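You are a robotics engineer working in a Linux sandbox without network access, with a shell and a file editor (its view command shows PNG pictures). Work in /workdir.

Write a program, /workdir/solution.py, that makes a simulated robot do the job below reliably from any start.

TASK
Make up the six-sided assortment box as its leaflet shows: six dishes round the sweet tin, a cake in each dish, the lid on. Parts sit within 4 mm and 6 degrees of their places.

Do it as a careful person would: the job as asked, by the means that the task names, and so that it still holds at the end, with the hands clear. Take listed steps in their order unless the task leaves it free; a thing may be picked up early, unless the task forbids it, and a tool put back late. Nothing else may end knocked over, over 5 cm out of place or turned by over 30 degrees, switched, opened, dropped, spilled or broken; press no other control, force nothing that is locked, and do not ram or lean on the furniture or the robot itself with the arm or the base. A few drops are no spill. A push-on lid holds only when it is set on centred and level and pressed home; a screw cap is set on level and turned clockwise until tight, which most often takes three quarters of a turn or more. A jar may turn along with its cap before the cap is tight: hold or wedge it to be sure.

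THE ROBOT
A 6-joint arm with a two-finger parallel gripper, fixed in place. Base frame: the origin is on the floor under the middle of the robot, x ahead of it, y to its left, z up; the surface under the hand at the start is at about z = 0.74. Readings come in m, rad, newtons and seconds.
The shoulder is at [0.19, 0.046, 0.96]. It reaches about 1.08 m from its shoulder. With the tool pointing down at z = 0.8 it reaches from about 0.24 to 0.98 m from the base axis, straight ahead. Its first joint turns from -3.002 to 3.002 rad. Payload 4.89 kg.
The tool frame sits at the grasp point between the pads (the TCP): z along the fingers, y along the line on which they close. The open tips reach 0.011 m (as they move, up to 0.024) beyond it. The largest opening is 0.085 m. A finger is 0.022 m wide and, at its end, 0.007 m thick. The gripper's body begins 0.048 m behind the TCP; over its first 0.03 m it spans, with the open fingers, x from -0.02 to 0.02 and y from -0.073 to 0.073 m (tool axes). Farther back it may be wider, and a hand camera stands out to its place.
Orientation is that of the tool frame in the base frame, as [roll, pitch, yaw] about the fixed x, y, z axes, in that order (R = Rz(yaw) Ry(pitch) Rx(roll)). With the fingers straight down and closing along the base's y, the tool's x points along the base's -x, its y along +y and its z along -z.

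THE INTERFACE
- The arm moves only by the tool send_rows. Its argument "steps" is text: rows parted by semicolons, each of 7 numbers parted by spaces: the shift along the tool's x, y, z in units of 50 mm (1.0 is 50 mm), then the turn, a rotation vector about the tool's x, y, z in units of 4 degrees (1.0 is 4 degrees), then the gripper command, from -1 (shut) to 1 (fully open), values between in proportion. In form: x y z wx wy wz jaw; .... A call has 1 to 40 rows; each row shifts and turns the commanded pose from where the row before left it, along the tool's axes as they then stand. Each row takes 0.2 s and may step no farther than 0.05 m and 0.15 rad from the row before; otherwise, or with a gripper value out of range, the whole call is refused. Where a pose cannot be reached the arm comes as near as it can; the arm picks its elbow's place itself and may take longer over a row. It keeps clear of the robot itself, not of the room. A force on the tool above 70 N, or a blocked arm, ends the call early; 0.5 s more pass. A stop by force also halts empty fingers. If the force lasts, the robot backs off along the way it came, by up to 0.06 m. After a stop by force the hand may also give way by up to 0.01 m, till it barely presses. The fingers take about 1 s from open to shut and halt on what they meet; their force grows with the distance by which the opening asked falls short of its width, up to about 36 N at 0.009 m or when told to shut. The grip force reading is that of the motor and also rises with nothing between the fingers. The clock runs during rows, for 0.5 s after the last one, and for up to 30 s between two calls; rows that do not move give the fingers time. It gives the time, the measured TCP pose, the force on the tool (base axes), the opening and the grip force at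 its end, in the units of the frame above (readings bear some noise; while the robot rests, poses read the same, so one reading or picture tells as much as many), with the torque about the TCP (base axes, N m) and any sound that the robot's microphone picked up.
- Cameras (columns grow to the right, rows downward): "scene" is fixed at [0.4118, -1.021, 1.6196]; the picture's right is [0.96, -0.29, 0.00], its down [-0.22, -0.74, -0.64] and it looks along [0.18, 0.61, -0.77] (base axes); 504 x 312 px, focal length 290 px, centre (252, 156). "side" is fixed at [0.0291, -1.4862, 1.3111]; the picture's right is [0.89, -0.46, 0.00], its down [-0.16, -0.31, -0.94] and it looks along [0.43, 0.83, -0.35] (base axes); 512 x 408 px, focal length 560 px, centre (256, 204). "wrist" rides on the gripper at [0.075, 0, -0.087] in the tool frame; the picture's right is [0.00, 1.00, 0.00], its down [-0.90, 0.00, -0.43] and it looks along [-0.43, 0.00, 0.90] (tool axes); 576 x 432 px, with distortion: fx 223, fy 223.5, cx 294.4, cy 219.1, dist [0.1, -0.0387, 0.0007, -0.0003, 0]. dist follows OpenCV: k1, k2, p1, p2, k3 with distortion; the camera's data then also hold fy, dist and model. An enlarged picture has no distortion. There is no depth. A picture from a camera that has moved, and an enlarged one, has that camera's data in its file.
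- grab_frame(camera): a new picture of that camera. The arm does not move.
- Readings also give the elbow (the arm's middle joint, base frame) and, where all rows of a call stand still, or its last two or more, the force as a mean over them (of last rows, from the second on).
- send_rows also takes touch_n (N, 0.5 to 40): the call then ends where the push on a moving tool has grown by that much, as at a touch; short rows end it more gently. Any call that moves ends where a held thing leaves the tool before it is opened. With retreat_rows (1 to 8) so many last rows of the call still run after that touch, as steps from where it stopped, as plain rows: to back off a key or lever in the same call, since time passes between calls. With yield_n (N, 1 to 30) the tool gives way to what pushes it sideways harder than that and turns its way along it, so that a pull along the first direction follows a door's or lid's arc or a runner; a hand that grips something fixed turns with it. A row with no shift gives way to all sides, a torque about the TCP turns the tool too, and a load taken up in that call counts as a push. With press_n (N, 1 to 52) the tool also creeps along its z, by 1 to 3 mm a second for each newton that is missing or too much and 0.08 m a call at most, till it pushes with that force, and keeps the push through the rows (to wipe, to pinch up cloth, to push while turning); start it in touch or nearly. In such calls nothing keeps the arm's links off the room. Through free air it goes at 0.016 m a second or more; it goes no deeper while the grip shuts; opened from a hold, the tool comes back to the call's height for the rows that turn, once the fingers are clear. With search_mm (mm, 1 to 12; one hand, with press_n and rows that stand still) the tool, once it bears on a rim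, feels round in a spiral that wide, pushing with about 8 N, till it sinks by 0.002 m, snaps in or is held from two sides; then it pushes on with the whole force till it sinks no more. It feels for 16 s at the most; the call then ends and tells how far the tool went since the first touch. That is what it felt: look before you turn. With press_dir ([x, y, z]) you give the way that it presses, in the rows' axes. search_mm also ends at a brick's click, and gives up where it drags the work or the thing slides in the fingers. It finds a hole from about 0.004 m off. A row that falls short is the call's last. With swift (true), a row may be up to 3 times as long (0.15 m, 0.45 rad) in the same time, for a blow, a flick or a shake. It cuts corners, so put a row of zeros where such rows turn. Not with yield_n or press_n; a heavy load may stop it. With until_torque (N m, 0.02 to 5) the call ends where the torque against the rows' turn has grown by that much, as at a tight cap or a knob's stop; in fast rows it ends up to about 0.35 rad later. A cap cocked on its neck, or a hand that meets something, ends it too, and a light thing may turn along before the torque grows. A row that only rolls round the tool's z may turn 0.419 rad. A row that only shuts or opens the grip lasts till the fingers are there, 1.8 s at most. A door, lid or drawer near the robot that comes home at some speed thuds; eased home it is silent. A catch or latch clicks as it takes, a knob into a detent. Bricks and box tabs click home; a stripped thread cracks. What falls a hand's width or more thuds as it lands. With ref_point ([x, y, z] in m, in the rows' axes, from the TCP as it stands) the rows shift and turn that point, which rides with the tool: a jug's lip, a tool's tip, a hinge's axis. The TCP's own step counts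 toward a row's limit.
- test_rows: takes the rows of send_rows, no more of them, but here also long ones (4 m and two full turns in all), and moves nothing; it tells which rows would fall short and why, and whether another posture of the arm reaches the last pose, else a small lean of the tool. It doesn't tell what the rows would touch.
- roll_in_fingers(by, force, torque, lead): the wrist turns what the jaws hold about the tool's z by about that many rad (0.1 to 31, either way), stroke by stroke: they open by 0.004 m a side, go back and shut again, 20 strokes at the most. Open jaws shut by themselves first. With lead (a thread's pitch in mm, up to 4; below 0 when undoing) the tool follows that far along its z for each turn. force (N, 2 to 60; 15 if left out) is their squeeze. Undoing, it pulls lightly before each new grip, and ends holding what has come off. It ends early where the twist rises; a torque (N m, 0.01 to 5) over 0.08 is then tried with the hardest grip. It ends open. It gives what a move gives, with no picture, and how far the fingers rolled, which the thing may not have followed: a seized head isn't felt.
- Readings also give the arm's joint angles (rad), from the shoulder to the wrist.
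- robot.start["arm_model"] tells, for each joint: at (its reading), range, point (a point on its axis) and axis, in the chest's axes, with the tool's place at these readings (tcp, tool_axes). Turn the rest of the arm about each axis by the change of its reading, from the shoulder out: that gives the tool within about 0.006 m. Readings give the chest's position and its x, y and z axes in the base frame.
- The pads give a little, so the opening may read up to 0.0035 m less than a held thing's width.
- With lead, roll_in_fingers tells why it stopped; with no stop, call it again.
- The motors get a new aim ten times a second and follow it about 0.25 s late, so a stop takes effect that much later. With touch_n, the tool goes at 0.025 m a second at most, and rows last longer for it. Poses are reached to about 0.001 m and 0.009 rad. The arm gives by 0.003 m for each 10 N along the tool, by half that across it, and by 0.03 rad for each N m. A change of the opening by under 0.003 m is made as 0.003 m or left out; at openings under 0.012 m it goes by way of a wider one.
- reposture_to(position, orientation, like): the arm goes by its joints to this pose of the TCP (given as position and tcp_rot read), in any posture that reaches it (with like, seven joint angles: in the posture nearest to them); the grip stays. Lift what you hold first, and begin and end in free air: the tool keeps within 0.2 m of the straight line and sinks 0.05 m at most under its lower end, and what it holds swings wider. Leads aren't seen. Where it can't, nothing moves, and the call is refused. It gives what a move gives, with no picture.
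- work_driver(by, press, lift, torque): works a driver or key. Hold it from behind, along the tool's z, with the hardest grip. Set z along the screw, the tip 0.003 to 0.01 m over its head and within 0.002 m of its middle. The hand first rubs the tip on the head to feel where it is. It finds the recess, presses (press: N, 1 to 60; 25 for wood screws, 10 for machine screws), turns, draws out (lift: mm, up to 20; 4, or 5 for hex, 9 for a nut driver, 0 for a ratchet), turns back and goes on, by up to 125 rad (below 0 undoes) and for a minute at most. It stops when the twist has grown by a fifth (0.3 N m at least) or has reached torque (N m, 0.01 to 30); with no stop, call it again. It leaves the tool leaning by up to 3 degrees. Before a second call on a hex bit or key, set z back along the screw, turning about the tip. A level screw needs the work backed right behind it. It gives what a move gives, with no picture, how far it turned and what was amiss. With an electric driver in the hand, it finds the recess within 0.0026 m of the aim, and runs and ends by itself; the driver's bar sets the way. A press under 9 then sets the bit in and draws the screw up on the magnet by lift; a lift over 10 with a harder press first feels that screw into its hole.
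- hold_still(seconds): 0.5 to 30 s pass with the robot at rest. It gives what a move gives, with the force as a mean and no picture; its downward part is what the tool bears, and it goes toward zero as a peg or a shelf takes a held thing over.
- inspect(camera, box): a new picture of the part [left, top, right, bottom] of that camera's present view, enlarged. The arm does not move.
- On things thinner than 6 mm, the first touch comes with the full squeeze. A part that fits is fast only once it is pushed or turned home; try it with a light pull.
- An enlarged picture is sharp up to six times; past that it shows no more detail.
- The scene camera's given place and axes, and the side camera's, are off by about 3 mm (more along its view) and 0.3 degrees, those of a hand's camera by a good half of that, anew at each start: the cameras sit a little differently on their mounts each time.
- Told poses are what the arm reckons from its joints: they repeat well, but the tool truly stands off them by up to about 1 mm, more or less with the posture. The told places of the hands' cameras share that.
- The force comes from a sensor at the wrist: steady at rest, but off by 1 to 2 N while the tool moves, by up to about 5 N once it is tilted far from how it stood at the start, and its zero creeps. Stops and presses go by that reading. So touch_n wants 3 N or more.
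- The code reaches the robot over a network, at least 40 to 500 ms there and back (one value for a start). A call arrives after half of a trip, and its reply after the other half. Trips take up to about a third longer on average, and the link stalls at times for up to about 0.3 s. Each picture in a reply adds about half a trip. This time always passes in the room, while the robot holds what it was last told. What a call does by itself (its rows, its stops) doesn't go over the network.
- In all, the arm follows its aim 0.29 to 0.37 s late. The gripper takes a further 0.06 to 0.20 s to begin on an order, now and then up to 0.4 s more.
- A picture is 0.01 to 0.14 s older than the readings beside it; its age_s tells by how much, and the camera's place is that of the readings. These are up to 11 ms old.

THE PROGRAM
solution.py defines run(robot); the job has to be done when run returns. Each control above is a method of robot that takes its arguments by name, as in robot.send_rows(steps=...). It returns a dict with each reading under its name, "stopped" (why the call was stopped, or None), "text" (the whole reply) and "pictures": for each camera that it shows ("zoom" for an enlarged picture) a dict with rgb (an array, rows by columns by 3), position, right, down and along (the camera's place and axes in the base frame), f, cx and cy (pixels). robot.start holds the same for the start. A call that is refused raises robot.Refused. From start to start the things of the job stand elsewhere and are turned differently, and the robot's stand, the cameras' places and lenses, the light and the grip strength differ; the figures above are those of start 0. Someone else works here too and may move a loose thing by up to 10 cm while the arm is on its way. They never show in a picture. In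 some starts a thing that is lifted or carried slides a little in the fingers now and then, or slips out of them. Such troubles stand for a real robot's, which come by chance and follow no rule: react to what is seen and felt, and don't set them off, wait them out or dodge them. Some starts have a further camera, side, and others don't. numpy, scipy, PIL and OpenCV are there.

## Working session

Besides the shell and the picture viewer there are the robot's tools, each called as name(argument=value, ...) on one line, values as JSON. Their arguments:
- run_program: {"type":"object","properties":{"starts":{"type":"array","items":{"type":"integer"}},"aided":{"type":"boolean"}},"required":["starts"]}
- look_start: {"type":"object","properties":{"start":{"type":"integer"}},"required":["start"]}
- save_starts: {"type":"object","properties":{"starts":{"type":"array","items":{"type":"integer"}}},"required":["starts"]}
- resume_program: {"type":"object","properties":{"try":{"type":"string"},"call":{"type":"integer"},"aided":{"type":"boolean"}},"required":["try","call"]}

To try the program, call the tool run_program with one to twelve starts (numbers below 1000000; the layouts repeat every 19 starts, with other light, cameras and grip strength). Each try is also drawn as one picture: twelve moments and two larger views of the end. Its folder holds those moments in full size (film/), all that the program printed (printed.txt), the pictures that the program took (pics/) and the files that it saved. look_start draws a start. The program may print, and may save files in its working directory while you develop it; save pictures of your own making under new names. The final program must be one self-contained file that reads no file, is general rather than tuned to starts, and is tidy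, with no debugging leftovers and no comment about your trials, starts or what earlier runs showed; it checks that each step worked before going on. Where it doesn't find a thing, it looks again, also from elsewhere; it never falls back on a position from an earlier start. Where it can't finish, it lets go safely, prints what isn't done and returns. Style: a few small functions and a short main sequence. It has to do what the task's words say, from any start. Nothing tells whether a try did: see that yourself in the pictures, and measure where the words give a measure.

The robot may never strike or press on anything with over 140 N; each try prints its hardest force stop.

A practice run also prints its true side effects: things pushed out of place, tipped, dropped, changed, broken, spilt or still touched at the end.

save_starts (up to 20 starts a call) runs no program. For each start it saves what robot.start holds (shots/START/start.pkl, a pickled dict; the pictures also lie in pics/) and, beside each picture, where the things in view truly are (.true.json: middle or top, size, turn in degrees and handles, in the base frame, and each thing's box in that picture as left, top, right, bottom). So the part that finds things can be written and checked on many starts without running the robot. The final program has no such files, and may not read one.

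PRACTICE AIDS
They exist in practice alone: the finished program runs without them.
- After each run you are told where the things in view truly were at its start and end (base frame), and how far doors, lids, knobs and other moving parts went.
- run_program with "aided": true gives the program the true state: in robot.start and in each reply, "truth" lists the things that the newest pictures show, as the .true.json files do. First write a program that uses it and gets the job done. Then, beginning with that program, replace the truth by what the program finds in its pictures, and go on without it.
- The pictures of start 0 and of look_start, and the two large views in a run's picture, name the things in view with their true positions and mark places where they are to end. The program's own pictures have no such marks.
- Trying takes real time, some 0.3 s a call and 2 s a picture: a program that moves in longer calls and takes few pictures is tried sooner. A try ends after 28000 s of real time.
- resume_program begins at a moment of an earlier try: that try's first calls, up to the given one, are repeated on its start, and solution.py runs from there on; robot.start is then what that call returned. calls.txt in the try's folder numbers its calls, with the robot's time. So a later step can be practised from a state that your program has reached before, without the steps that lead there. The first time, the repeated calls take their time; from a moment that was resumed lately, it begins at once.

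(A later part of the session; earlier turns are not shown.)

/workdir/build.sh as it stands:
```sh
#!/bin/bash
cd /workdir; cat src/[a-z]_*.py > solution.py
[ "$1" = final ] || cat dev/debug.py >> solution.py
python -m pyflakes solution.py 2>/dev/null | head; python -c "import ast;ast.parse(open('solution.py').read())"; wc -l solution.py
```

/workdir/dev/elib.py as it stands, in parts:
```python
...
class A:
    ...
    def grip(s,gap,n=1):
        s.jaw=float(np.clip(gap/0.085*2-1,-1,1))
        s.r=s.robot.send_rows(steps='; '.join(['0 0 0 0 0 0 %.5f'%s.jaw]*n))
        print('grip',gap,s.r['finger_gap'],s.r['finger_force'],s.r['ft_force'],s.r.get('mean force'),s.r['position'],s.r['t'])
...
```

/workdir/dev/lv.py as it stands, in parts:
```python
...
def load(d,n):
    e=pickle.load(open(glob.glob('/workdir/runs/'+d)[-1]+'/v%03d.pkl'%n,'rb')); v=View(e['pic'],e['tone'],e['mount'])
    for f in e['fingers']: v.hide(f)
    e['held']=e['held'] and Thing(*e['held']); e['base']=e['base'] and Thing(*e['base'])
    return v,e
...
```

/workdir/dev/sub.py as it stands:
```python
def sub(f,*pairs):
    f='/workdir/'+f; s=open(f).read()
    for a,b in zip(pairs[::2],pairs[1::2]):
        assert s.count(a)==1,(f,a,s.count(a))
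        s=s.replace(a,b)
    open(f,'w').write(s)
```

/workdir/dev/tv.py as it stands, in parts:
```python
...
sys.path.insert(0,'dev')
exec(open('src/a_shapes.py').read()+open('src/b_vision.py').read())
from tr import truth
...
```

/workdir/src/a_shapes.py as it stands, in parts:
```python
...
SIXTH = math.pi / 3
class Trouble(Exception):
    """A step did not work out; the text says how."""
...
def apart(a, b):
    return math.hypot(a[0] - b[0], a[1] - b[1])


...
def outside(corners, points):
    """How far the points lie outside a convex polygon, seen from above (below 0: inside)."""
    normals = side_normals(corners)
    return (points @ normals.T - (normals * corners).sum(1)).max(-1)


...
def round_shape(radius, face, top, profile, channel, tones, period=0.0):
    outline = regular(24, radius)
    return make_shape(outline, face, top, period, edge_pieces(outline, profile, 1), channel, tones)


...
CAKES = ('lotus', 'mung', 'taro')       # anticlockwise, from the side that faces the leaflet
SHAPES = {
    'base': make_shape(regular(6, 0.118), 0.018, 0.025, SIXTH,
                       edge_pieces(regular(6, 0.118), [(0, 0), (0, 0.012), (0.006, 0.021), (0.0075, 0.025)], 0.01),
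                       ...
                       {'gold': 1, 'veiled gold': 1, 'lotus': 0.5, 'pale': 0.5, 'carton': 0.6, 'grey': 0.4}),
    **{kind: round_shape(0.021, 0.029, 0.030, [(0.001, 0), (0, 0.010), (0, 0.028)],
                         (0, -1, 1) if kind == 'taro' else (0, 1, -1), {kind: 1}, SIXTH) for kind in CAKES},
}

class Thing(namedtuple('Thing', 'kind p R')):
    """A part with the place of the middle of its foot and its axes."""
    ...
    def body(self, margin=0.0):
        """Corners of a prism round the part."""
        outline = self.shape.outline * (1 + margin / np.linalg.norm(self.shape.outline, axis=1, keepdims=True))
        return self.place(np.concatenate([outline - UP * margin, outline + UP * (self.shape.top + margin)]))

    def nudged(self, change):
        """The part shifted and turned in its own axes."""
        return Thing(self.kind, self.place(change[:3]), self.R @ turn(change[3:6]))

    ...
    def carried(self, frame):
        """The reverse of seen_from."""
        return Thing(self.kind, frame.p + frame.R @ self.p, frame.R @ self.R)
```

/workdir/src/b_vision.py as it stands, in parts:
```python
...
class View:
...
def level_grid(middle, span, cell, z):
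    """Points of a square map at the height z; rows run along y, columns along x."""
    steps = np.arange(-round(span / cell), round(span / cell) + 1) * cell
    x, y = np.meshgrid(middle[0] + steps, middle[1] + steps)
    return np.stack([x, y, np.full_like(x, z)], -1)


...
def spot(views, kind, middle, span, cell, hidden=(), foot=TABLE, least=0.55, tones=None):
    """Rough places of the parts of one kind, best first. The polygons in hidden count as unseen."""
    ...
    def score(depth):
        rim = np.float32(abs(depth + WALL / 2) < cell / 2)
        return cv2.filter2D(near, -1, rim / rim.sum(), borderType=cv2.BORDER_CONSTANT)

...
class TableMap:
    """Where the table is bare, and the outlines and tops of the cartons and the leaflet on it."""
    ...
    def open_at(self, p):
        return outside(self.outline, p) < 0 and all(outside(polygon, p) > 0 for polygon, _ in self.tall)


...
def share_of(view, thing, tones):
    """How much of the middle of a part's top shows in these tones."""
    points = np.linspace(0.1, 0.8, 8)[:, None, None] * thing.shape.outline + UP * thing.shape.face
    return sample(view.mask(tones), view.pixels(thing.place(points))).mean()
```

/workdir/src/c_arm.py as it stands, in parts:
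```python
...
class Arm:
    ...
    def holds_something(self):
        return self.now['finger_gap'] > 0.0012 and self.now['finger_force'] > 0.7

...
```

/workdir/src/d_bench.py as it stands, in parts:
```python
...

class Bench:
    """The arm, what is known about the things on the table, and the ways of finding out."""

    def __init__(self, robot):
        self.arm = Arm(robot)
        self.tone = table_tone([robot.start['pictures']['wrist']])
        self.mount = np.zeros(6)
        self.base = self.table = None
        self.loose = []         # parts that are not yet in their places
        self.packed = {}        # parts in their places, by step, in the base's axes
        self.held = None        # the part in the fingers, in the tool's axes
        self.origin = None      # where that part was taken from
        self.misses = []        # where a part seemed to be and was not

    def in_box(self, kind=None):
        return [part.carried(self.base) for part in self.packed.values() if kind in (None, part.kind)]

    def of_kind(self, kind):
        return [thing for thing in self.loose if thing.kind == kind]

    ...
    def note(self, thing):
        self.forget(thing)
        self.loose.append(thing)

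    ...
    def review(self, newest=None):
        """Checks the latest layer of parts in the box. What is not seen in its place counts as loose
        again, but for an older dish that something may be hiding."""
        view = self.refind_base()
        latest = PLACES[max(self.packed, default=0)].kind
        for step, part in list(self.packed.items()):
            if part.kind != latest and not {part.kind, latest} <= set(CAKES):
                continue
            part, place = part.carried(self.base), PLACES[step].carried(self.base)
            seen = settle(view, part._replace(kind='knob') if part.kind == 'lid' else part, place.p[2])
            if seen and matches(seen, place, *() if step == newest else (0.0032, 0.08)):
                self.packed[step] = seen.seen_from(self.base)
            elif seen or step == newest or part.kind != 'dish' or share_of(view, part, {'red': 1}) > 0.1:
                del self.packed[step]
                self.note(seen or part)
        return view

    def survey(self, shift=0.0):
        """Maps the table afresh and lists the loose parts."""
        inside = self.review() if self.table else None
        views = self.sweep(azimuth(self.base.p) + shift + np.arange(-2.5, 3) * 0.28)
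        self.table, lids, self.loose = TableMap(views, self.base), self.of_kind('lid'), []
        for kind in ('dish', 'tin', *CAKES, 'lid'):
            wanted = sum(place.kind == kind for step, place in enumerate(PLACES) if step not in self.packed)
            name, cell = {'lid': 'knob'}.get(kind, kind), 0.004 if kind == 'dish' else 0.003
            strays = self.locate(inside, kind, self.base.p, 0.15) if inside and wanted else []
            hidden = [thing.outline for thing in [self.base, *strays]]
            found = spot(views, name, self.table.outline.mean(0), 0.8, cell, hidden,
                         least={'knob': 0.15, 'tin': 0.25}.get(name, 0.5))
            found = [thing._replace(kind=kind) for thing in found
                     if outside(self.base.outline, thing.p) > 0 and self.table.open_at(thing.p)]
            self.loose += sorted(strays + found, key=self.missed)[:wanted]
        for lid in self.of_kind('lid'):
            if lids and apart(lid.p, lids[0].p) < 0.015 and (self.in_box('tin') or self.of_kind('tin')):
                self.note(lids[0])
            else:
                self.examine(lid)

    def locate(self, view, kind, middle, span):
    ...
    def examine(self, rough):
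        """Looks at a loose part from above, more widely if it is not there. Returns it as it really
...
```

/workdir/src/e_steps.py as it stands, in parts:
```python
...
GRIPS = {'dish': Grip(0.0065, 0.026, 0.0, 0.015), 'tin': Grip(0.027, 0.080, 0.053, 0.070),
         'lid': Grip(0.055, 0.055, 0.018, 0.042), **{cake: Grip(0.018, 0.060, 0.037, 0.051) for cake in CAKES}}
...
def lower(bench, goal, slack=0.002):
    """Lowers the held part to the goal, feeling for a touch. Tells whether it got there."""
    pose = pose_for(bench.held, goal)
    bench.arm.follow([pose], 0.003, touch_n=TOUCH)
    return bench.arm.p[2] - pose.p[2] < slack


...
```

```bash
cd /workdir && cat src/e_steps.py dev/debug.py
```

```text
# ---------------------------------------------------------------- picking and placing

# Height of the fingertips over the part's foot; openings to come down with, to hold with and to let go with.
Grip = namedtuple('Grip', 'tips wide shut loose')
GRIPS = {'dish': Grip(0.0065, 0.026, 0.0, 0.015), 'tin': Grip(0.027, 0.080, 0.053, 0.070),
         'lid': Grip(0.055, 0.055, 0.018, 0.042), **{cake: Grip(0.018, 0.060, 0.037, 0.051) for cake in CAKES}}
CARRY = 0.045           # a carried part's height over the table
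TOUCH = 4.0             # newtons
PAD = 0.006             # from a fingertip to the middle of what it holds
LEANS = (0, 0.12, -0.12, 0.24, -0.24, 0.36, -0.36, 0.48, -0.48, 0.6, -0.6, 0.72, -0.72, -0.84)


def alike(goal):
    """All the ways round in which a part looks the same."""
    return [goal.nudged([0, 0, 0, 0, 0, yaw]) for yaw in np.arange(0, 6.28, goal.shape.period or math.pi / 6)]


def holds(thing, any_wall):
    """Poses for taking the part, each with a cost. A dish goes into the box by its short wall."""
    grip = GRIPS[thing.kind]
    spots = [(np.zeros(3), heading - thing.yaw, 0.0, 0.0) for heading in TURNS]
    if thing.kind == 'dish':
        spots = []
        for wall, normal in enumerate(side_normals(WEDGE)):
            middle = (WEDGE[wall] + WEDGE[wall - 3]) / 2 - normal * (WALL / 2 + 0.0008)
            for along, side in itertools.product([0] if wall == 2 else any_wall * [-0.02, 0, 0.02], (-1, 1)):
                spots.append((middle + along * np.cross(UP, normal), math.atan2(normal[1], normal[0]) + side * math.pi / 2,
                              side * FLARE, 30 * abs(along)))
    for (point, heading, roll, cost), lean in itertools.product(spots, LEANS):
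        pad = Pose(point + UP * (grip.tips + PAD + 0.011 * abs(math.sin(lean))), heading, lean, roll)
        yield Pose.of(thing.place(pad.p + pad.R[:, 2] * (PAD - tip_reach(grip.shut))), thing.R @ pad.R), cost


def pose_for(held, goal):
    """The pose of the hand that brings the held part to the goal."""
    R = goal.R @ held.R.T
    return Pose.of(goal.p - R @ held.p, R)


def plan(bench, thing, goals, any_wall=False):
    """The best hold on the part, with the one of the goals to take it to. None if nothing works."""
    grip, obstacles = GRIPS[thing.kind], bench.obstacles()

    def awkwardness(pose, gap):
        if not (pose.reachable(0.006) and pose.shifted(UP * 0.06).reachable()):
            return math.inf
        room = obstacles.clearance(pose, hand_spheres(gap))
        return 6 * abs(pose.lean) + 12 * abs(pose.roll) + 400 * max(0, 0.008 - room) if room > 0.0005 else math.inf

    best, least = None, math.inf
    takes = [(cost + awkwardness(take, grip.wide) + 0.15 * abs(take.heading - bench.arm.pose.heading), take)
             for take, cost in holds(thing, any_wall)]
    for first, take in sorted(takes, key=lambda entry: entry[0]):
        held = thing.seen_from(take)
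        for goal in goals if first < least else []:
            put = pose_for(held, goal)
            cost = first + awkwardness(put, grip.loose) + 0.3 * abs(put.heading - take.heading)
            if cost < least:
                best, least = (take, goal), cost
    return best


def see_held(bench, also=()):
    """Checks that the part is still in the fingers and notes how it sits there. Returns the view,
    and whether the part was seen well."""
    arm = bench.arm
    thing, share = bench.held.carried(arm), 1.0
    if not arm.holds_something():
        raise Trouble(f'the {thing.kind} is not in the fingers')
    view = bench.view(np.concatenate([thing.body(0.012), *also]))
    pads = Thing('pads', arm.p + arm.R[:, 2] * (tip_reach(arm.gap) - PAD), arm.R)
    if thing.kind == 'dish':
        dish, share = fit(view, thing, (3, 0.5, 1.5, 15, 50, 10), (0.006, 0.003, 0.0015, 0.001), pads)
        thing = dish if share > 0.45 else thing
    elif thing.kind == 'tin':
        tin, share = fit(view, thing, (2, 1, 1, 10, 20, 0), pivot=pads)
        thing = tin if share > 0.45 else thing
    elif thing.kind == 'lid':
        knob, fitting = fit(view, thing._replace(kind='knob'), (1.5, 0.5, 1, 0, 0, 0), pivot=pads)
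        thing = knob._replace(kind='lid') if fitting > 0.6 else thing
        lid, fitting = fit(view, thing, (0, 0, 0, 5, 15, 20), (0.003, 0.001), pads)
        thing = lid if fitting > 0.4 else thing
    bench.held = thing.seen_from(arm)
    if thing.kind != 'lid':
        view.hide(thing.body(0.002))
    return view, share > 0.45


def pick_up(bench, thing, take):
    arm, grip = bench.arm, GRIPS[thing.kind]
    target = thing._replace(kind='knob') if thing.kind == 'lid' else thing
    arm.gap = grip.wide
    bench.travel(take.shifted(thing.R[:, 2] * (target.shape.top - grip.tips + 0.014)))
    spread = (1.5, 1.5, 1.5, 15, 15, 10) if thing.kind == 'dish' else (0.6, 0.6, 3, 0, 0, 0)
    seen, share = fit(bench.view(target.body(0.015)), target, spread)
    if share < (0.7 if thing.kind == 'dish' and thing.tilt > 0.02 else 0.45):
        raise Trouble(f'the {thing.kind} no longer lies where it was')
    seen = seen._replace(kind=thing.kind)
    take = pose_for(thing.seen_from(take), seen)
    if arm.follow([take], 0.005, touch_n=TOUCH) and arm.p[2] > take.p[2] + 0.002:
        raise Trouble(f'the fingers met something on the way to the {thing.kind}')
    arm.grip(grip.shut)
    bench.forget(thing)
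    bench.held, bench.origin = seen.seen_from(arm), seen
    arm.move([take.shifted(UP * 0.006), take.shifted(UP * max(0.03, TABLE + CARRY - seen.p[2]))], 0.015)
    see_held(bench)


def let_go(bench):
    """Opens the fingers and lifts them clear. Returns the part where it was left."""
    arm = bench.arm
    thing, bench.held = bench.held.carried(arm), None
    bench.note(thing)
    arm.grip(GRIPS[thing.kind].loose)
    arm.move([arm.pose.shifted(UP * 0.045).within_reach()], 0.015)
    return thing


def lower(bench, goal, slack=0.002):
    """Lowers the held part to the goal, feeling for a touch. Tells whether it got there."""
    pose = pose_for(bench.held, goal)
    bench.arm.follow([pose], 0.003, touch_n=TOUCH)
    return bench.arm.p[2] - pose.p[2] < slack


def set_aside(bench, thing):
    """Moves a part to a free place on the table that is in easy reach."""
    bench.survey()
    bench.note(thing)
    table, size = bench.table, thing.shape.size
    free = table.bare & (outside(table.outline, table.grid) < 0)
    for other in [bench.base, *bench.loose]:
        free &= outside(other.outline, table.grid) > 0
    room = cv2.distanceTransform(np.uint8(free), cv2.DIST_L2, 5) * table.CELL
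    reach = np.linalg.norm((table.grid - SHOULDER)[..., :2], axis=-1)
    cost = (np.linalg.norm(table.grid - thing.p, axis=-1) + 9 * np.maximum(0, size + 0.04 - room)
            + 9 * np.maximum(0, abs(reach - 0.63) - 0.15) + 99 * (room < size + 0.01))
    x, y, _ = table.grid[np.unravel_index(cost.argmin(), cost.shape)]
    way = plan(bench, thing, [Thing.upright(thing.kind, [x, y, TABLE], yaw) for yaw in thing.yaw + TURNS[::2]], True)
    if not way or cost.min() > 99:
        raise Trouble(f'the {thing.kind} cannot be moved aside')
    take, goal = way
    pick_up(bench, thing, take)
    bench.travel(pose_for(bench.held, goal).shifted(UP * 0.03))
    see_held(bench)
    lower(bench, goal)
    let_go(bench)


def roomiest(bench, goal):
    """The dish shifted to where it passes the base's wall and its neighbours with most room."""
    shifts = level_grid((0, 0), 0.003, 0.00025, 0).reshape(-1, 1, 3)
    corners = goal.outline + shifts
    room = -outside(bench.base.place(regular(6, 0.109)), corners).max(1)
    for other in bench.in_box():
        normals = side_normals(other.outline)
        room = np.minimum(room, (corners @ normals.T - (normals * other.outline).sum(1)).min(1).max(1))
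    best = (room - 0.05 * np.linalg.norm(shifts[:, 0], axis=1)).argmax()
    return goal._replace(p=goal.p + shifts[best, 0])


def seat(bench, place, step):
    """Brings the held part over its place in the box, and down into it."""
    arm = bench.arm
    for _ in range(4):
        bench.travel(pose_for(bench.held, place.carried(bench.base)).shifted(UP * 0.03))
        view, seen = see_held(bench, [bench.base.body(0.005)])
        base, share = fit(view, bench.base, (1.5, 1.5, 0, 0, 0, 12))
        if share < 0.4 or not seen:
            raise Trouble('the base is not where it was' if seen else f'the {place.kind} hangs askew in the fingers')
        bench.base = base
        goal = place.carried(base)
        entry = roomiest(bench, goal).nudged([0, 0, 0.0005, 0, 0, 0]) if goal.kind == 'dish' else goal
        arm.move([pose_for(bench.held, entry).shifted(UP * 0.028)])
        if lower(bench, entry, 0.005):
            if goal.kind == 'dish':
                lower(bench, goal.nudged([0.0008, -0.001 * (0 < step < 5), -0.0005, 0, 0, 0]))
            if goal.kind == 'lid':
                arm.send([arm.pose] * 10, press_n=12, press_dir=list(-arm.R[2]))
            return let_go(bench)
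        arm.move([arm.pose.shifted(UP * 0.008)])
    raise Trouble(f'the {place.kind} does not go down into its place')


def free_hand(bench):
    """Sets down what the fingers still hold, where it came from if they can get there, and lifts them."""
    arm = bench.arm
    if bench.held:
        arm.grip(arm.gap)
        thing = bench.held.carried(arm)
        goal = Thing.upright(thing.kind, [*thing.p[:2], bench.ground(thing.kind, thing.p)], thing.yaw)
        with contextlib.suppress(Trouble):
            if arm.holds_something():
                bench.travel(pose_for(bench.held, bench.origin).shifted(UP * 0.03))
                goal = bench.origin
        if arm.holds_something():
            lower(bench, goal)
            arm.grip(GRIPS[thing.kind].loose)
        bench.held = None
        bench.note(goal)
    arm.follow([arm.pose.shifted(UP * 0.05).within_reach()], 0.02)


# ---------------------------------------------------------------- the job

def move_in(bench, step):
    """One go at a step: checks that the part is already in its place, or clears the way, or packs it."""
    thing = bench.find(PLACES[step].carried(bench.base))
    place = PLACES[step].carried(bench.base)
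    lids = [lid for lid in bench.of_kind('lid') if thing.kind != 'lid'
            and (outside(lid.outline, thing.p) < 0 or apart(lid.p, bench.base.p) < 0.22)]
    if thing.kind != 'lid' and matches(thing, place):
        bench.forget(thing)
        bench.packed[step] = thing.seen_from(bench.base)
    elif lids:
        set_aside(bench, bench.find(lids[0]))
    elif way := plan(bench, thing, alike(place)):
        pick_up(bench, thing, way[0])
        thing = seat(bench, way[1].seen_from(bench.base), step)
        bench.forget(thing)
        bench.packed[step] = thing.seen_from(bench.base)
        bench.review(step)
    else:
        set_aside(bench, thing)


def fill(bench, step):
    """Gets one part into its place, whatever slips or is moved on the way."""
    upset = False
    for _ in range(12):
        try:
            if upset:
                free_hand(bench)
                bench.review()
            upset = False
            move_in(bench, step)
            if step in bench.packed:
                return
        except Trouble as trouble:
            print(f'Part {step + 1}: {trouble}.')
            upset = True
    raise Trouble(f'the {PLACES[step].kind} could not be put in its place')


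def run(robot):
    bench = Bench(robot)
    try:
        bench.find_base()
        bench.survey()
        leaflet = max(bench.table.tall, key=lambda entry: entry[1])[0]
        bench.base = min(alike(bench.base), key=lambda base: apart(leaflet.mean(0), base.place([0.1, 0, 0])))
        for _ in range(2 * len(PLACES)):
            missing = [step for step in range(len(PLACES)) if step not in bench.packed]
            if not missing:
                return
            fill(bench, missing[0])
        raise Trouble('parts keep leaving their places')
    except Trouble as trouble:
        free_hand(bench)
        print(f'Not done: {trouble}. Still to pack:',
              ', '.join(place.kind for step, place in enumerate(PLACES) if step not in bench.packed))


# ================= DEBUG (dev only)
import os, sys, traceback, pickle, time
np.set_printoptions(precision=1, suppress=True, linewidth=200)
_LOG = open('log.txt', 'w'); _N = [0]; _Q = [None]; DROP = {} #DROP
_B = [None]
def _log(*a): print('%6.1f' % (_B[0].arm.now['t'] if _B[0] else 0), *a, file=_LOG, flush=True)
def _t(th): return 'None' if th is None else '%s(%.1f %.1f z%.1f y%.1f t%.1f)' % (th.kind, *(th.p - [0, 0, TABLE]) * 1e3, math.degrees(th.yaw), math.degrees(th.tilt))
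def _p(p): return '[%.0f %.0f z%.1f h%.2f l%.2f r%.2f]' % (*(p.p - [0, 0, TABLE]) * 1e3, *p[1:])
_init = Bench.__init__
def _i(self, robot): _init(self, robot); _B[0] = self
Bench.__init__ = _i
_view = Bench.view
def _v(self, points=None):
    v = _view(self, points); _N[0] += 1; v.n = _N[0]; v.im = np.uint8(v.rgb).copy()
    pickle.dump(dict(pic=dict(rgb=np.uint8(v.rgb), position=v.told, right=v.told_axes[:, 0], down=v.told_axes[:, 1], along=v.told_axes[:, 2], f=v.f, cx=v.middle[0] + .5, cy=v.middle[1] + .5),
                     tone=self.tone, mount=self.mount, p=self.arm.p, R=self.arm.R, gap=self.arm.now['finger_gap'], fingers=self.arm.fingers(), held=self.held and tuple(self.held), base=self.base and tuple(self.base),
                     packed={k: tuple(x) for k, x in self.packed.items()}, truth=self.arm.now.get('truth'), who=sys._getframe(1).f_code.co_name), open('v%03d.pkl' % v.n, 'wb'))
    return v
Bench.view = _v
_fit = fit
def fit(view, guess, spread, *a, **k):
    th, q = _fit(view, guess, spread, *a, **k)
    if _Q[0] is not None: _Q[0].append(q); return th, q
    d = th.seen_from(guess)
    _log('  fit#%d' % view.n, sys._getframe(1).f_code.co_name, _t(th), 'q%.2f' % q, 'd', d.p * 1e3, np.degrees(Rotation.from_matrix(d.R).as_rotvec()))
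    cv2.polylines(view.im, [np.int32(view.pixels(th.place(th.shape.outline + UP * th.shape.face)).clip(-9999, 9999) * 16)], True, (0, 0, 255), 1, cv2.LINE_AA, 4)
    for p in trace(view, th, 0.001).pixel: cv2.circle(view.im, tuple(np.int32(p)), 1, (0, 255, 255), -1)
    cv2.imwrite('d%03d.jpg' % view.n, np.uint8(view.im * (0.7 + 0.3 * view.clear[..., None]))[..., ::-1])
    return th, q
_rp = read_pattern
def read_pattern(view, cake):
    th = _rp(view, cake); return th
_send = Arm.send
def _s(self, poses, **o):
    r = _send(self, poses, **o); g = poses[-1]
    _log('   send', len(poses), _p(g), 'gap %.0f/%.1f F%.1f' % (self.gap * 1e3, self.now['finger_gap'] * 1e3, self.now['finger_force']), 'err', (self.p - g.p) * 1e3, Rotation.from_matrix(self.R @ g.R.T).as_rotvec() * 1e3, 'f', np.array(self.now['ft_force']), o or '', 'STOP ' + r if r else '', self.now.get('sound') or self.now.get('sounds') or '')
    if r or o.get('press_n') or 'sound' in self.now['text'] or 'hear' in self.now['text']: _log('   text', ' | '.join(l for l in self.now['text'].split('\n') if not l.startswith(('position', 'tcp_rot', 'joint', 'elbow', 'chest', 't:', 'finger'))))
    return r
Arm.send = _s
def _wrap(name, owner=None):
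    f = getattr(owner, name) if owner else globals()[name]
    def show(x): return _t(x) if isinstance(x, Thing) else _p(x) if isinstance(x, Pose) else '(' + ', '.join(show(y) for y in x) + ')' if isinstance(x, tuple) else str(x) if isinstance(x, (int, float, str, bool, np.bool_)) or x is None else '.'
    def g(*a, **k):
        _log('>', name, *(show(x) for x in a[1:])); t0 = time.process_time()
        try: r = f(*a, **k)
        except Trouble as e: _log('!', name, e); raise
        if r is not None or name in ('plan', 'examine'): _log('<', name, show(r), 'cpu %.1f' % (time.process_time() - t0))
        if name == 'survey': _log('  loose', ' '.join(_t(x) for x in a[0].loose), 'tall', [(np.round(o.mean(0)[:2], 2).tolist(), h) for o, h in a[0].table.tall])
        return r
    setattr(owner, name, g) if owner else globals().__setitem__(name, g)
for _n in ('plan', 'pick_up', 'set_aside', 'seat', 'check', 'fill', 'let_go', 'lower', 'roomiest', 'free_hand', 'put_down'):
    if _n in globals(): _wrap(_n)
for _n in ('survey', 'examine', 'find_base', 'review'): _wrap(_n, Bench)
_settle = settle
def settle(view, guess, ground):
    _Q[0] = []
    th = _settle(view, guess, ground); qs = _Q[0]; _Q[0] = None
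    _log('  settle#%d' % view.n, sys._getframe(1).f_code.co_name, _t(guess), '->', _t(th), ' '.join('%.2f' % q for q in qs))
    if th:
        cv2.polylines(view.im, [np.int32(view.pixels(th.place(th.shape.outline + UP * th.shape.face)).clip(-9999, 9999) * 16)], True, (0, 0, 255), 1, cv2.LINE_AA, 4)
    cv2.imwrite('d%03d.jpg' % view.n, np.uint8(view.im * (0.7 + 0.3 * view.clear[..., None]))[..., ::-1])
    return th
# forced drops, to practise the recovery
_follow = Arm.follow; _dropped = {}
def _f(self, goals, step=0.047, **o):
    b = _B[0]; names = [sys._getframe(k).f_code.co_name for k in (1, 2, 3)]
    if DROP and b.held and names[1] == 'travel' and names[2] in ('seat', 'set_aside') and len(goals) > 6:
        key = (len(b.packed), b.held.kind); rng = np.random.default_rng(int(abs(self.p[0]) * 1e7))
        kind = 'cake' if b.held.kind in CAKES else b.held.kind
        if key not in _dropped and rng.random() < DROP.get(kind, 0):
            _dropped[key] = 1
            k = int(len(goals) * (rng.uniform(0.6, 1) if rng.random() < 0.8 else rng.uniform(0.1, 0.6)))
            poses = [self.pose]
            for goal in goals: poses += between(poses[-1], goal, step)
            k = min(k + len(poses) - len(goals) - 1, 36); poses = (poses[1:] + poses[-1:] * 3)[:k + 2]; rows = []
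            for i, pose in enumerate(poses):
                p, R = self.aim; gap = self.gap + (0.028 if i >= k - 1 else 0)
                rows.append([*R.T @ (pose.p - p) / 0.05, *Rotation.from_matrix(R.T @ pose.R).as_rotvec(degrees=True) / 4, min(1, 2 * gap / WIDE - 1)])
                self.aim, self.pose = (pose.p, pose.R), pose
            self.take(self.robot.send_rows(steps='; '.join(' '.join(f'{v:.5f}' for v in row) for row in rows)), anew=True)
            _log('DROP', _t(b.held.carried(self)))
            return 'forced drop'
        _dropped.setdefault(key, 0)
    return _follow(self, goals, step, **o)
Arm.follow = _f
_run = run
def run(robot):
    try: _run(robot)
    except Exception: _log(traceback.format_exc()); raise
    finally: print('t', _B[0].arm.now['t'], 'views', _N[0], 'packed', len(_B[0].packed))
```

```bash
cd /workdir && cat dev/t1.py dev/lv.py dev/sub.py dev/l.sh; ls; ls runs 2>/dev/null | tail -30
```

```text
exec(open('/workdir/dev/lv.py').read())
import os
for run in ['015_start%d'%k for k in (19,21,22,27,28)]+['019_start%d'%k for k in (20,23,24,25,26)]:
    out=[]
    for f in sorted(glob.glob('/workdir/runs/%s/v*.pkl'%run))[:175]:
        e=pickle.load(open(f,'rb'))
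        if e['held'] and e['held'][0] in CAKES:
            v,e=load(run,int(f[-7:-4])); th=e['held'].carried(Thing('a',e['p'],e['R'])).nudged([0,0,-.004,0,0,0])
            out.append('%s%.2f/%.2f'%(th.kind[0],share_of(v,th,th.shape.tones),share_of(v,th._replace(p=th.p+UP*.04),th.shape.tones)))
    print(run[-2:],' '.join(out))
import sys,glob,pickle,time
exec(''.join(open(f).read() for f in sorted(glob.glob('/workdir/src/[a-z]_*.py'))))
np.set_printoptions(precision=1,suppress=True,linewidth=200)
def load(d,n):
    e=pickle.load(open(glob.glob('/workdir/runs/'+d)[-1]+'/v%03d.pkl'%n,'rb')); v=View(e['pic'],e['tone'],e['mount'])
    for f in e['fingers']: v.hide(f)
    e['held']=e['held'] and Thing(*e['held']); e['base']=e['base'] and Thing(*e['base'])
    return v,e
def T(th): return 'None' if th is None else '%s(%.1f %.1f z%.1f y%.1f t%.1f)' % (th.kind, *(th.p - [0, 0, TABLE]) * 1e3, math.degrees(th.yaw), math.degrees(th.tilt))
def D(th,g):
    d=th.seen_from(g); return str(d.p*1e3)+str(np.degrees(Rotation.from_matrix(d.R).as_rotvec()))
def draw(v,*ths):
    im=np.uint8(v.rgb*(0.7+0.3*v.clear[...,None])).copy()
    for th in ths:
        cv2.polylines(im,[np.int32(v.pixels(th.place(th.shape.outline+UP*th.shape.face))*16)],True,(0,0,255),1,cv2.LINE_AA,4)
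        for p in trace(v,th,.001).pixel: cv2.circle(im,tuple(np.int32(p)),1,(0,255,255),-1)
    return im
def show(ims,nc=3,W=520):
    H=W*3//4; out=[]
    for im in ims:
        k=min(W/im.shape[1],H/im.shape[0]); im=cv2.resize(im,None,fx=k,fy=k)[:H,:W]; o=np.zeros((H,W,3),np.uint8); o[:im.shape[0],:im.shape[1]]=im; out.append(o)
    while len(out)%nc: out.append(out[0]*0)
    cv2.imwrite('/workdir/dev/z.png',np.vstack([np.hstack(out[k:k+nc]) for k in range(0,len(out),nc)])[...,::-1])
def sub(f,*pairs):
    f='/workdir/'+f; s=open(f).read()
    for a,b in zip(pairs[::2],pairs[1::2]):
        assert s.count(a)==1,(f,a,s.count(a))
        s=s.replace(a,b)
    open(f,'w').write(s)
#!/bin/bash
# l.sh run 'from' 'to' [all]   (first range only, at most N lines)
f=$(ls -d /workdir/runs/$1 | tail -1)/log.txt
awk -v a="$2" -v b="$3" '!on && $0~a {on=1; print; next} on {print} on && $0~b {exit}' $f | if [ -z "$4" ]; then grep -vE "^ *[0-9.]+ +(text|send [0-9]+ .*\] +$)|cpu 0.[01]$|> (lower|roomiest|let_go|check|plan)|locate.*None|review (dish|lotus|mung|taro).*t0.0\) [01]" ; else grep -v " text "; fi | sed 's/  */ /g; s/the commanded pose is now the measured one//; s/{.touch_n.: 4.0}/T/' | cut -c1-${W:-170} | head -${N:-45}
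build.sh
dev
pics
runs
shots
solution.py
src
start0
010_start7
011_start7
012_start7
013_start7
014_start7
015_start19
015_start20
015_start21
015_start22
015_start23
015_start24
015_start25
015_start26
015_start27
015_start28
016_start22
017_start28
018_start20
018_start23
018_start24
018_start25
018_start26
019_start20
019_start23
019_start24
019_start25
019_start26
020_start25
021_start26
022_start25
```

```bash
cd /workdir && cat > dev/t1.py <<'E'
exec(open('/workdir/dev/lv.py').read())
import os
names=list(TONES)
for run in ['015_start%d'%k for k in (19,21,22,27,28)]+['019_start%d'%k for k in (20,23,24,25,26)]:
    out=[]
    for f in sorted(glob.glob('/workdir/runs/%s/v*.pkl'%run))[:175]:
        e=pickle.load(open(f,'rb'))
        if e['held'] and e['held'][0]=='lotus':
            v,e=load(run,int(f[-7:-4])); th=e['held'].carried(Thing('a',e['p'],e['R'])).nudged([0,0,-.004,0,0,0])
            out.append(f[-7:-4]+':'+','.join('%s%.2f'%(n[:3],share_of(v,th,{n:1})) for n in names if share_of(v,th,{n:1})>0.03))
    print(run[-2:],' '.join(out))
E
python dev/t1.py
```

```text
19 099:lot1.00 100:lot0.88,gol0.12 114:lot0.93,gol0.07 115:lot0.96,gol0.04
21 075:lot0.80,gol0.20 076:lot0.82,gol0.18 090:lot0.97,gol0.03 091:lot1.00
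22 061:lot0.85,gol0.15 062:lot0.69,gol0.31 076:lot0.71,gol0.29 077:lot0.74,gol0.26
27 087:lot0.99 088:lot0.79,gol0.21 102:lot0.85,gol0.15 103:lot1.00
28 051:lot0.99 052:lot0.98 066:lot0.99 067:lot0.97
20 087:lot0.35,gol0.65 088:lot0.31,gol0.69 102:lot0.32,gol0.68 103:lot0.32,gol0.68
23 091:lot0.97,gol0.03 092:lot0.90,gol0.10 106:lot0.94,gol0.06 107:lot0.90,gol0.10
24 138:lot0.87,gol0.13 139:lot0.47,gol0.53 153:lot0.98 154:lot0.98
25 065:lot0.99 066:lot0.69,gol0.31 086:lot0.95,gol0.05 087:lot0.98
26 051:lot1.00 052:lot0.87,gol0.13 066:lot0.77,gol0.23 067:lot0.76,gol0.24
```

```bash
cd /workdir && ls runs/019_start20 | grep -v '^[vd][0-9]'; ls dev
```

```text
calls.txt
film.png
log.txt
printed.txt
solution.py
Cake grip: asked 41 mm (F~1 N) holds fine and has only tiny flicker, no dents (32 cycles); force reading then useless for presence -> use picture.
col.py
collect.py
collect_lib.py
debug.py
dims.py
dims2.py
dims3.py
elib.py
exp.py
grips.py
he4_0.5.npy
he4_0.npy
l.sh
loc.py
lv.py
m.py
m0.png
m1.png
m2.png
m3.png
m4.png
map.py
mont.py
mounts.pkl
show.py
sub.py
t1.py
tc.py
tc2.py
tf.py
tg.py
tr.py
tv.py
tw.py
z.png
z1.png
z2.png
```

```bash
cd /workdir && cat > dev/t1.py <<'E'
exec(open('/workdir/dev/lv.py').read())
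from multiprocessing import Pool
_bm=best_matches
SC=[]
def best_matches(kind,grid,score,least,spacing=0.9):
    r=_bm(kind,grid,score,least,spacing)
    sh=SHAPES[kind]; patch=level_grid((0,0),1.25*sh.size+.008,grid[0,1,0]-grid[0,0,0],0)
    m=score(outside(sh.outline,patch)); SC[:]=[m.ravel()[np.linalg.norm((grid-t.p)[...,:2],axis=-1).argmin()] for t in r]
    return r
def job(run):
    ns=[n for n in range(7,22) if pickle.load(open('/workdir/runs/%s/v%03d.pkl'%(run,n),'rb'))['who']=='sweep'][:6]
    vs=[load(run,n) for n in ns]; base=vs[0][1]['base']; views=[v for v,e in vs]; tm=TableMap(views,base); out=run[-2:]
    for kind,tones in (('lotus',{'lotus':1}),('lotus',{'lotus':1,'gold':.7}),('mung',None),('taro',None)):
        f=spot(views,kind,tm.outline.mean(0),.8,.003,[base.outline],least=.2,tones=tones)
        out+=' | '+' '.join('%.2f'%s for t,s in zip(f,SC) if tm.open_at(t.p))[:20]
    return out
with Pool(8) as p: print('\n'.join(p.map(job,['015_start%d'%k for k in range(19,29)])))
E
time python dev/t1.py
```

```text
19 | 0.81 0.76 0.25 0.24  | 0.82 0.75 0.29 0.29  | 0.74 0.68 0.42 0.30  | 0.85 0.83
20 | 0.60 0.59 0.27 0.22 | 0.65 0.62 0.27 0.27 | 0.74 0.71 0.33 0.29  | 0.88 0.86 0.30 0.25
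21 | 0.81 0.79 0.24 0.23  | 0.81 0.78 0.24 0.24  | 0.79 0.72 0.33 0.32  | 0.87 0.79 0.34 0.22
22 | 0.85 0.82 0.21 0.21 | 0.85 0.81 0.28 0.26  | 0.85 0.68 0.36 0.29  | 0.85 0.79 0.26 0.25 
23 | 0.85 0.81 0.22 0.20 | 0.85 0.80 0.22 0.20 | 0.82 0.72 0.32 0.29  | 0.84 0.83 0.25 0.23 
24 | 0.76 0.74 0.26 | 0.75 0.72 0.38 0.28  | 0.87 0.66 0.32 0.26  | 0.83 0.74 0.32 0.28 
25 | 0.84 0.80 0.30 0.24  | 0.84 0.80 0.34 0.34  | 0.78 0.77 0.32 0.31  | 0.85 0.79 0.27 0.22
26 | 0.81 0.76 0.28 | 0.84 0.77 0.35 0.31  | 0.79 0.73 0.29 0.29  | 0.89 0.71 0.27 0.24 
27 | 0.74 0.69 0.27 0.26  | 0.74 0.74 0.27 0.23  | 0.77 0.76 0.27 0.26  | 0.81 0.80 0.29 0.27 
28 | 0.78 0.75 0.25 0.24  | 0.77 0.74 0.37 0.34  | 0.79 0.77 0.32 0.30  | 0.85 0.83 0.25 0.25 
real	0m8.067s
user	0m14.032s
sys	0m1.458s
```

```bash
cd /workdir && cat > dev/p.py <<'E'
exec(open('/workdir/dev/sub.py').read())
sub('src/a_shapes.py',
"""    **{kind: round_shape(0.021, 0.029, 0.030, [(0.001, 0), (0, 0.010), (0, 0.028)],
                         (0, -1, 1) if kind == 'taro' else (0, 1, -1), {kind: 1}, SIXTH) for kind in CAKES},
""",
"""    'lotus': round_shape(0.021, 0.029, 0.030, CAKE_SIDE, (0, 1, -1), {'lotus': 1, 'gold': 0.7}, SIXTH),
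    'mung': round_shape(0.021, 0.029, 0.030, CAKE_SIDE, (0, 1, -1), {'mung': 1}, SIXTH),
    'taro': round_shape(0.021, 0.029, 0.030, CAKE_SIDE, (0, -1, 1), {'taro': 1}, SIXTH),
""",
"SHAPES = {\n", "CAKE_SIDE = [(0.001, 0), (0, 0.010), (0, 0.028)]\nSHAPES = {\n")
sub('src/d_bench.py',
"""        self.misses = []        # where a part seemed to be and was not
""",
"""        self.misses = []        # where a part seemed to be and was not
        self.slips = 0          # how often the present part has left the fingers
""",
"""        again, but for an older dish that something may be hiding.\"\"\"""",
"""        again, but for an older part whose place shows the right colour.\"\"\"""",
"""            elif seen or step == newest or part.kind != 'dish' or share_of(view, part, {'red': 1}) > 0.1:
""",
"""            elif seen or step == newest or not seems_there(view, part):
""",
"""class Bench:
""",
"""def seems_there(view, part):
    \"\"\"Judges by colour alone. Something may lie on a dish, so it only has to cover the red base.\"\"\"
    if part.kind == 'dish':
        return share_of(view, part, {'red': 1}) < 0.1
    return share_of(view, part, part.shape.tones) > 0.55


class Bench:
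""",
"""            self.loose += sorted(strays + found, key=self.missed)[:wanted]
        for lid in self.of_kind('lid'):
            if lids and apart(lid.p, lids[0].p) < 0.015 and (self.in_box('tin') or self.of_kind('tin')):
                self.note(lids[0])
            else:
                self.examine(lid)
""",
"""            found = sorted(strays + found, key=self.missed)
            self.loose += found[:wanted] if kind != 'lid' else []
        for lid in found[:3 * wanted]:
            if lids and apart(lid.p, lids[0].p) < 0.015 and (self.in_box('tin') or self.of_kind('tin')):
                self.note(lids[0])
            if self.of_kind('lid') or self.examine(lid):
                break
""",
"least={'knob': 0.15, 'tin': 0.25}.get(name, 0.5))", "least={'knob': 0.15, 'tin': 0.25, 'dish': 0.5}.get(name, 0.4))")
sub('src/e_steps.py',
"0.060, 0.037, 0.051", "0.060, 0.041, 0.052",
'''def see_held(bench, also=()):
''',
'''def in_fingers(bench, view=None):
    """Whether the held part is still there. A cake is held too lightly to be felt, so it is looked at."""
    thing = bench.held.carried(bench.arm)
    if thing.kind in CAKES:
        return seems_there(view or bench.view(thing.body(0.012)), thing.nudged([0, 0, -0.004, 0, 0, 0]))
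    return bench.arm.holds_something()


def see_held(bench, also=()):
''',
'''    if not arm.holds_something():
        raise Trouble(f'the {thing.kind} is not in the fingers')
    view = bench.view(np.concatenate([thing.body(0.012), *also]))
''',
'''    view = bench.view(np.concatenate([thing.body(0.012), *also]))
    if not in_fingers(bench, view):
        raise Trouble(f'the {thing.kind} is not in the fingers')
''',
"""    arm.grip(grip.shut)
""",
"""    arm.grip(grip.shut - 0.001 * (thing.kind in CAKES) * min(2, bench.slips // 2))
""",
"""            if arm.holds_something():
                bench.travel""",
"""            if in_fingers(bench):
                bench.travel""",
"""        if arm.holds_something():
            lower(bench, goal)
            arm.grip(GRIPS[thing.kind].loose)
""",
"""        if in_fingers(bench):
            lower(bench, goal)
            arm.grip(GRIPS[thing.kind].loose)
        else:
            bench.slips += 1
""",
"""    upset = False
    for _ in range(12):""",
"""    upset, bench.slips = False, 0
    for _ in range(12):""")
E
python dev/p.py && ./build.sh
```

```text
1274 solution.py
```

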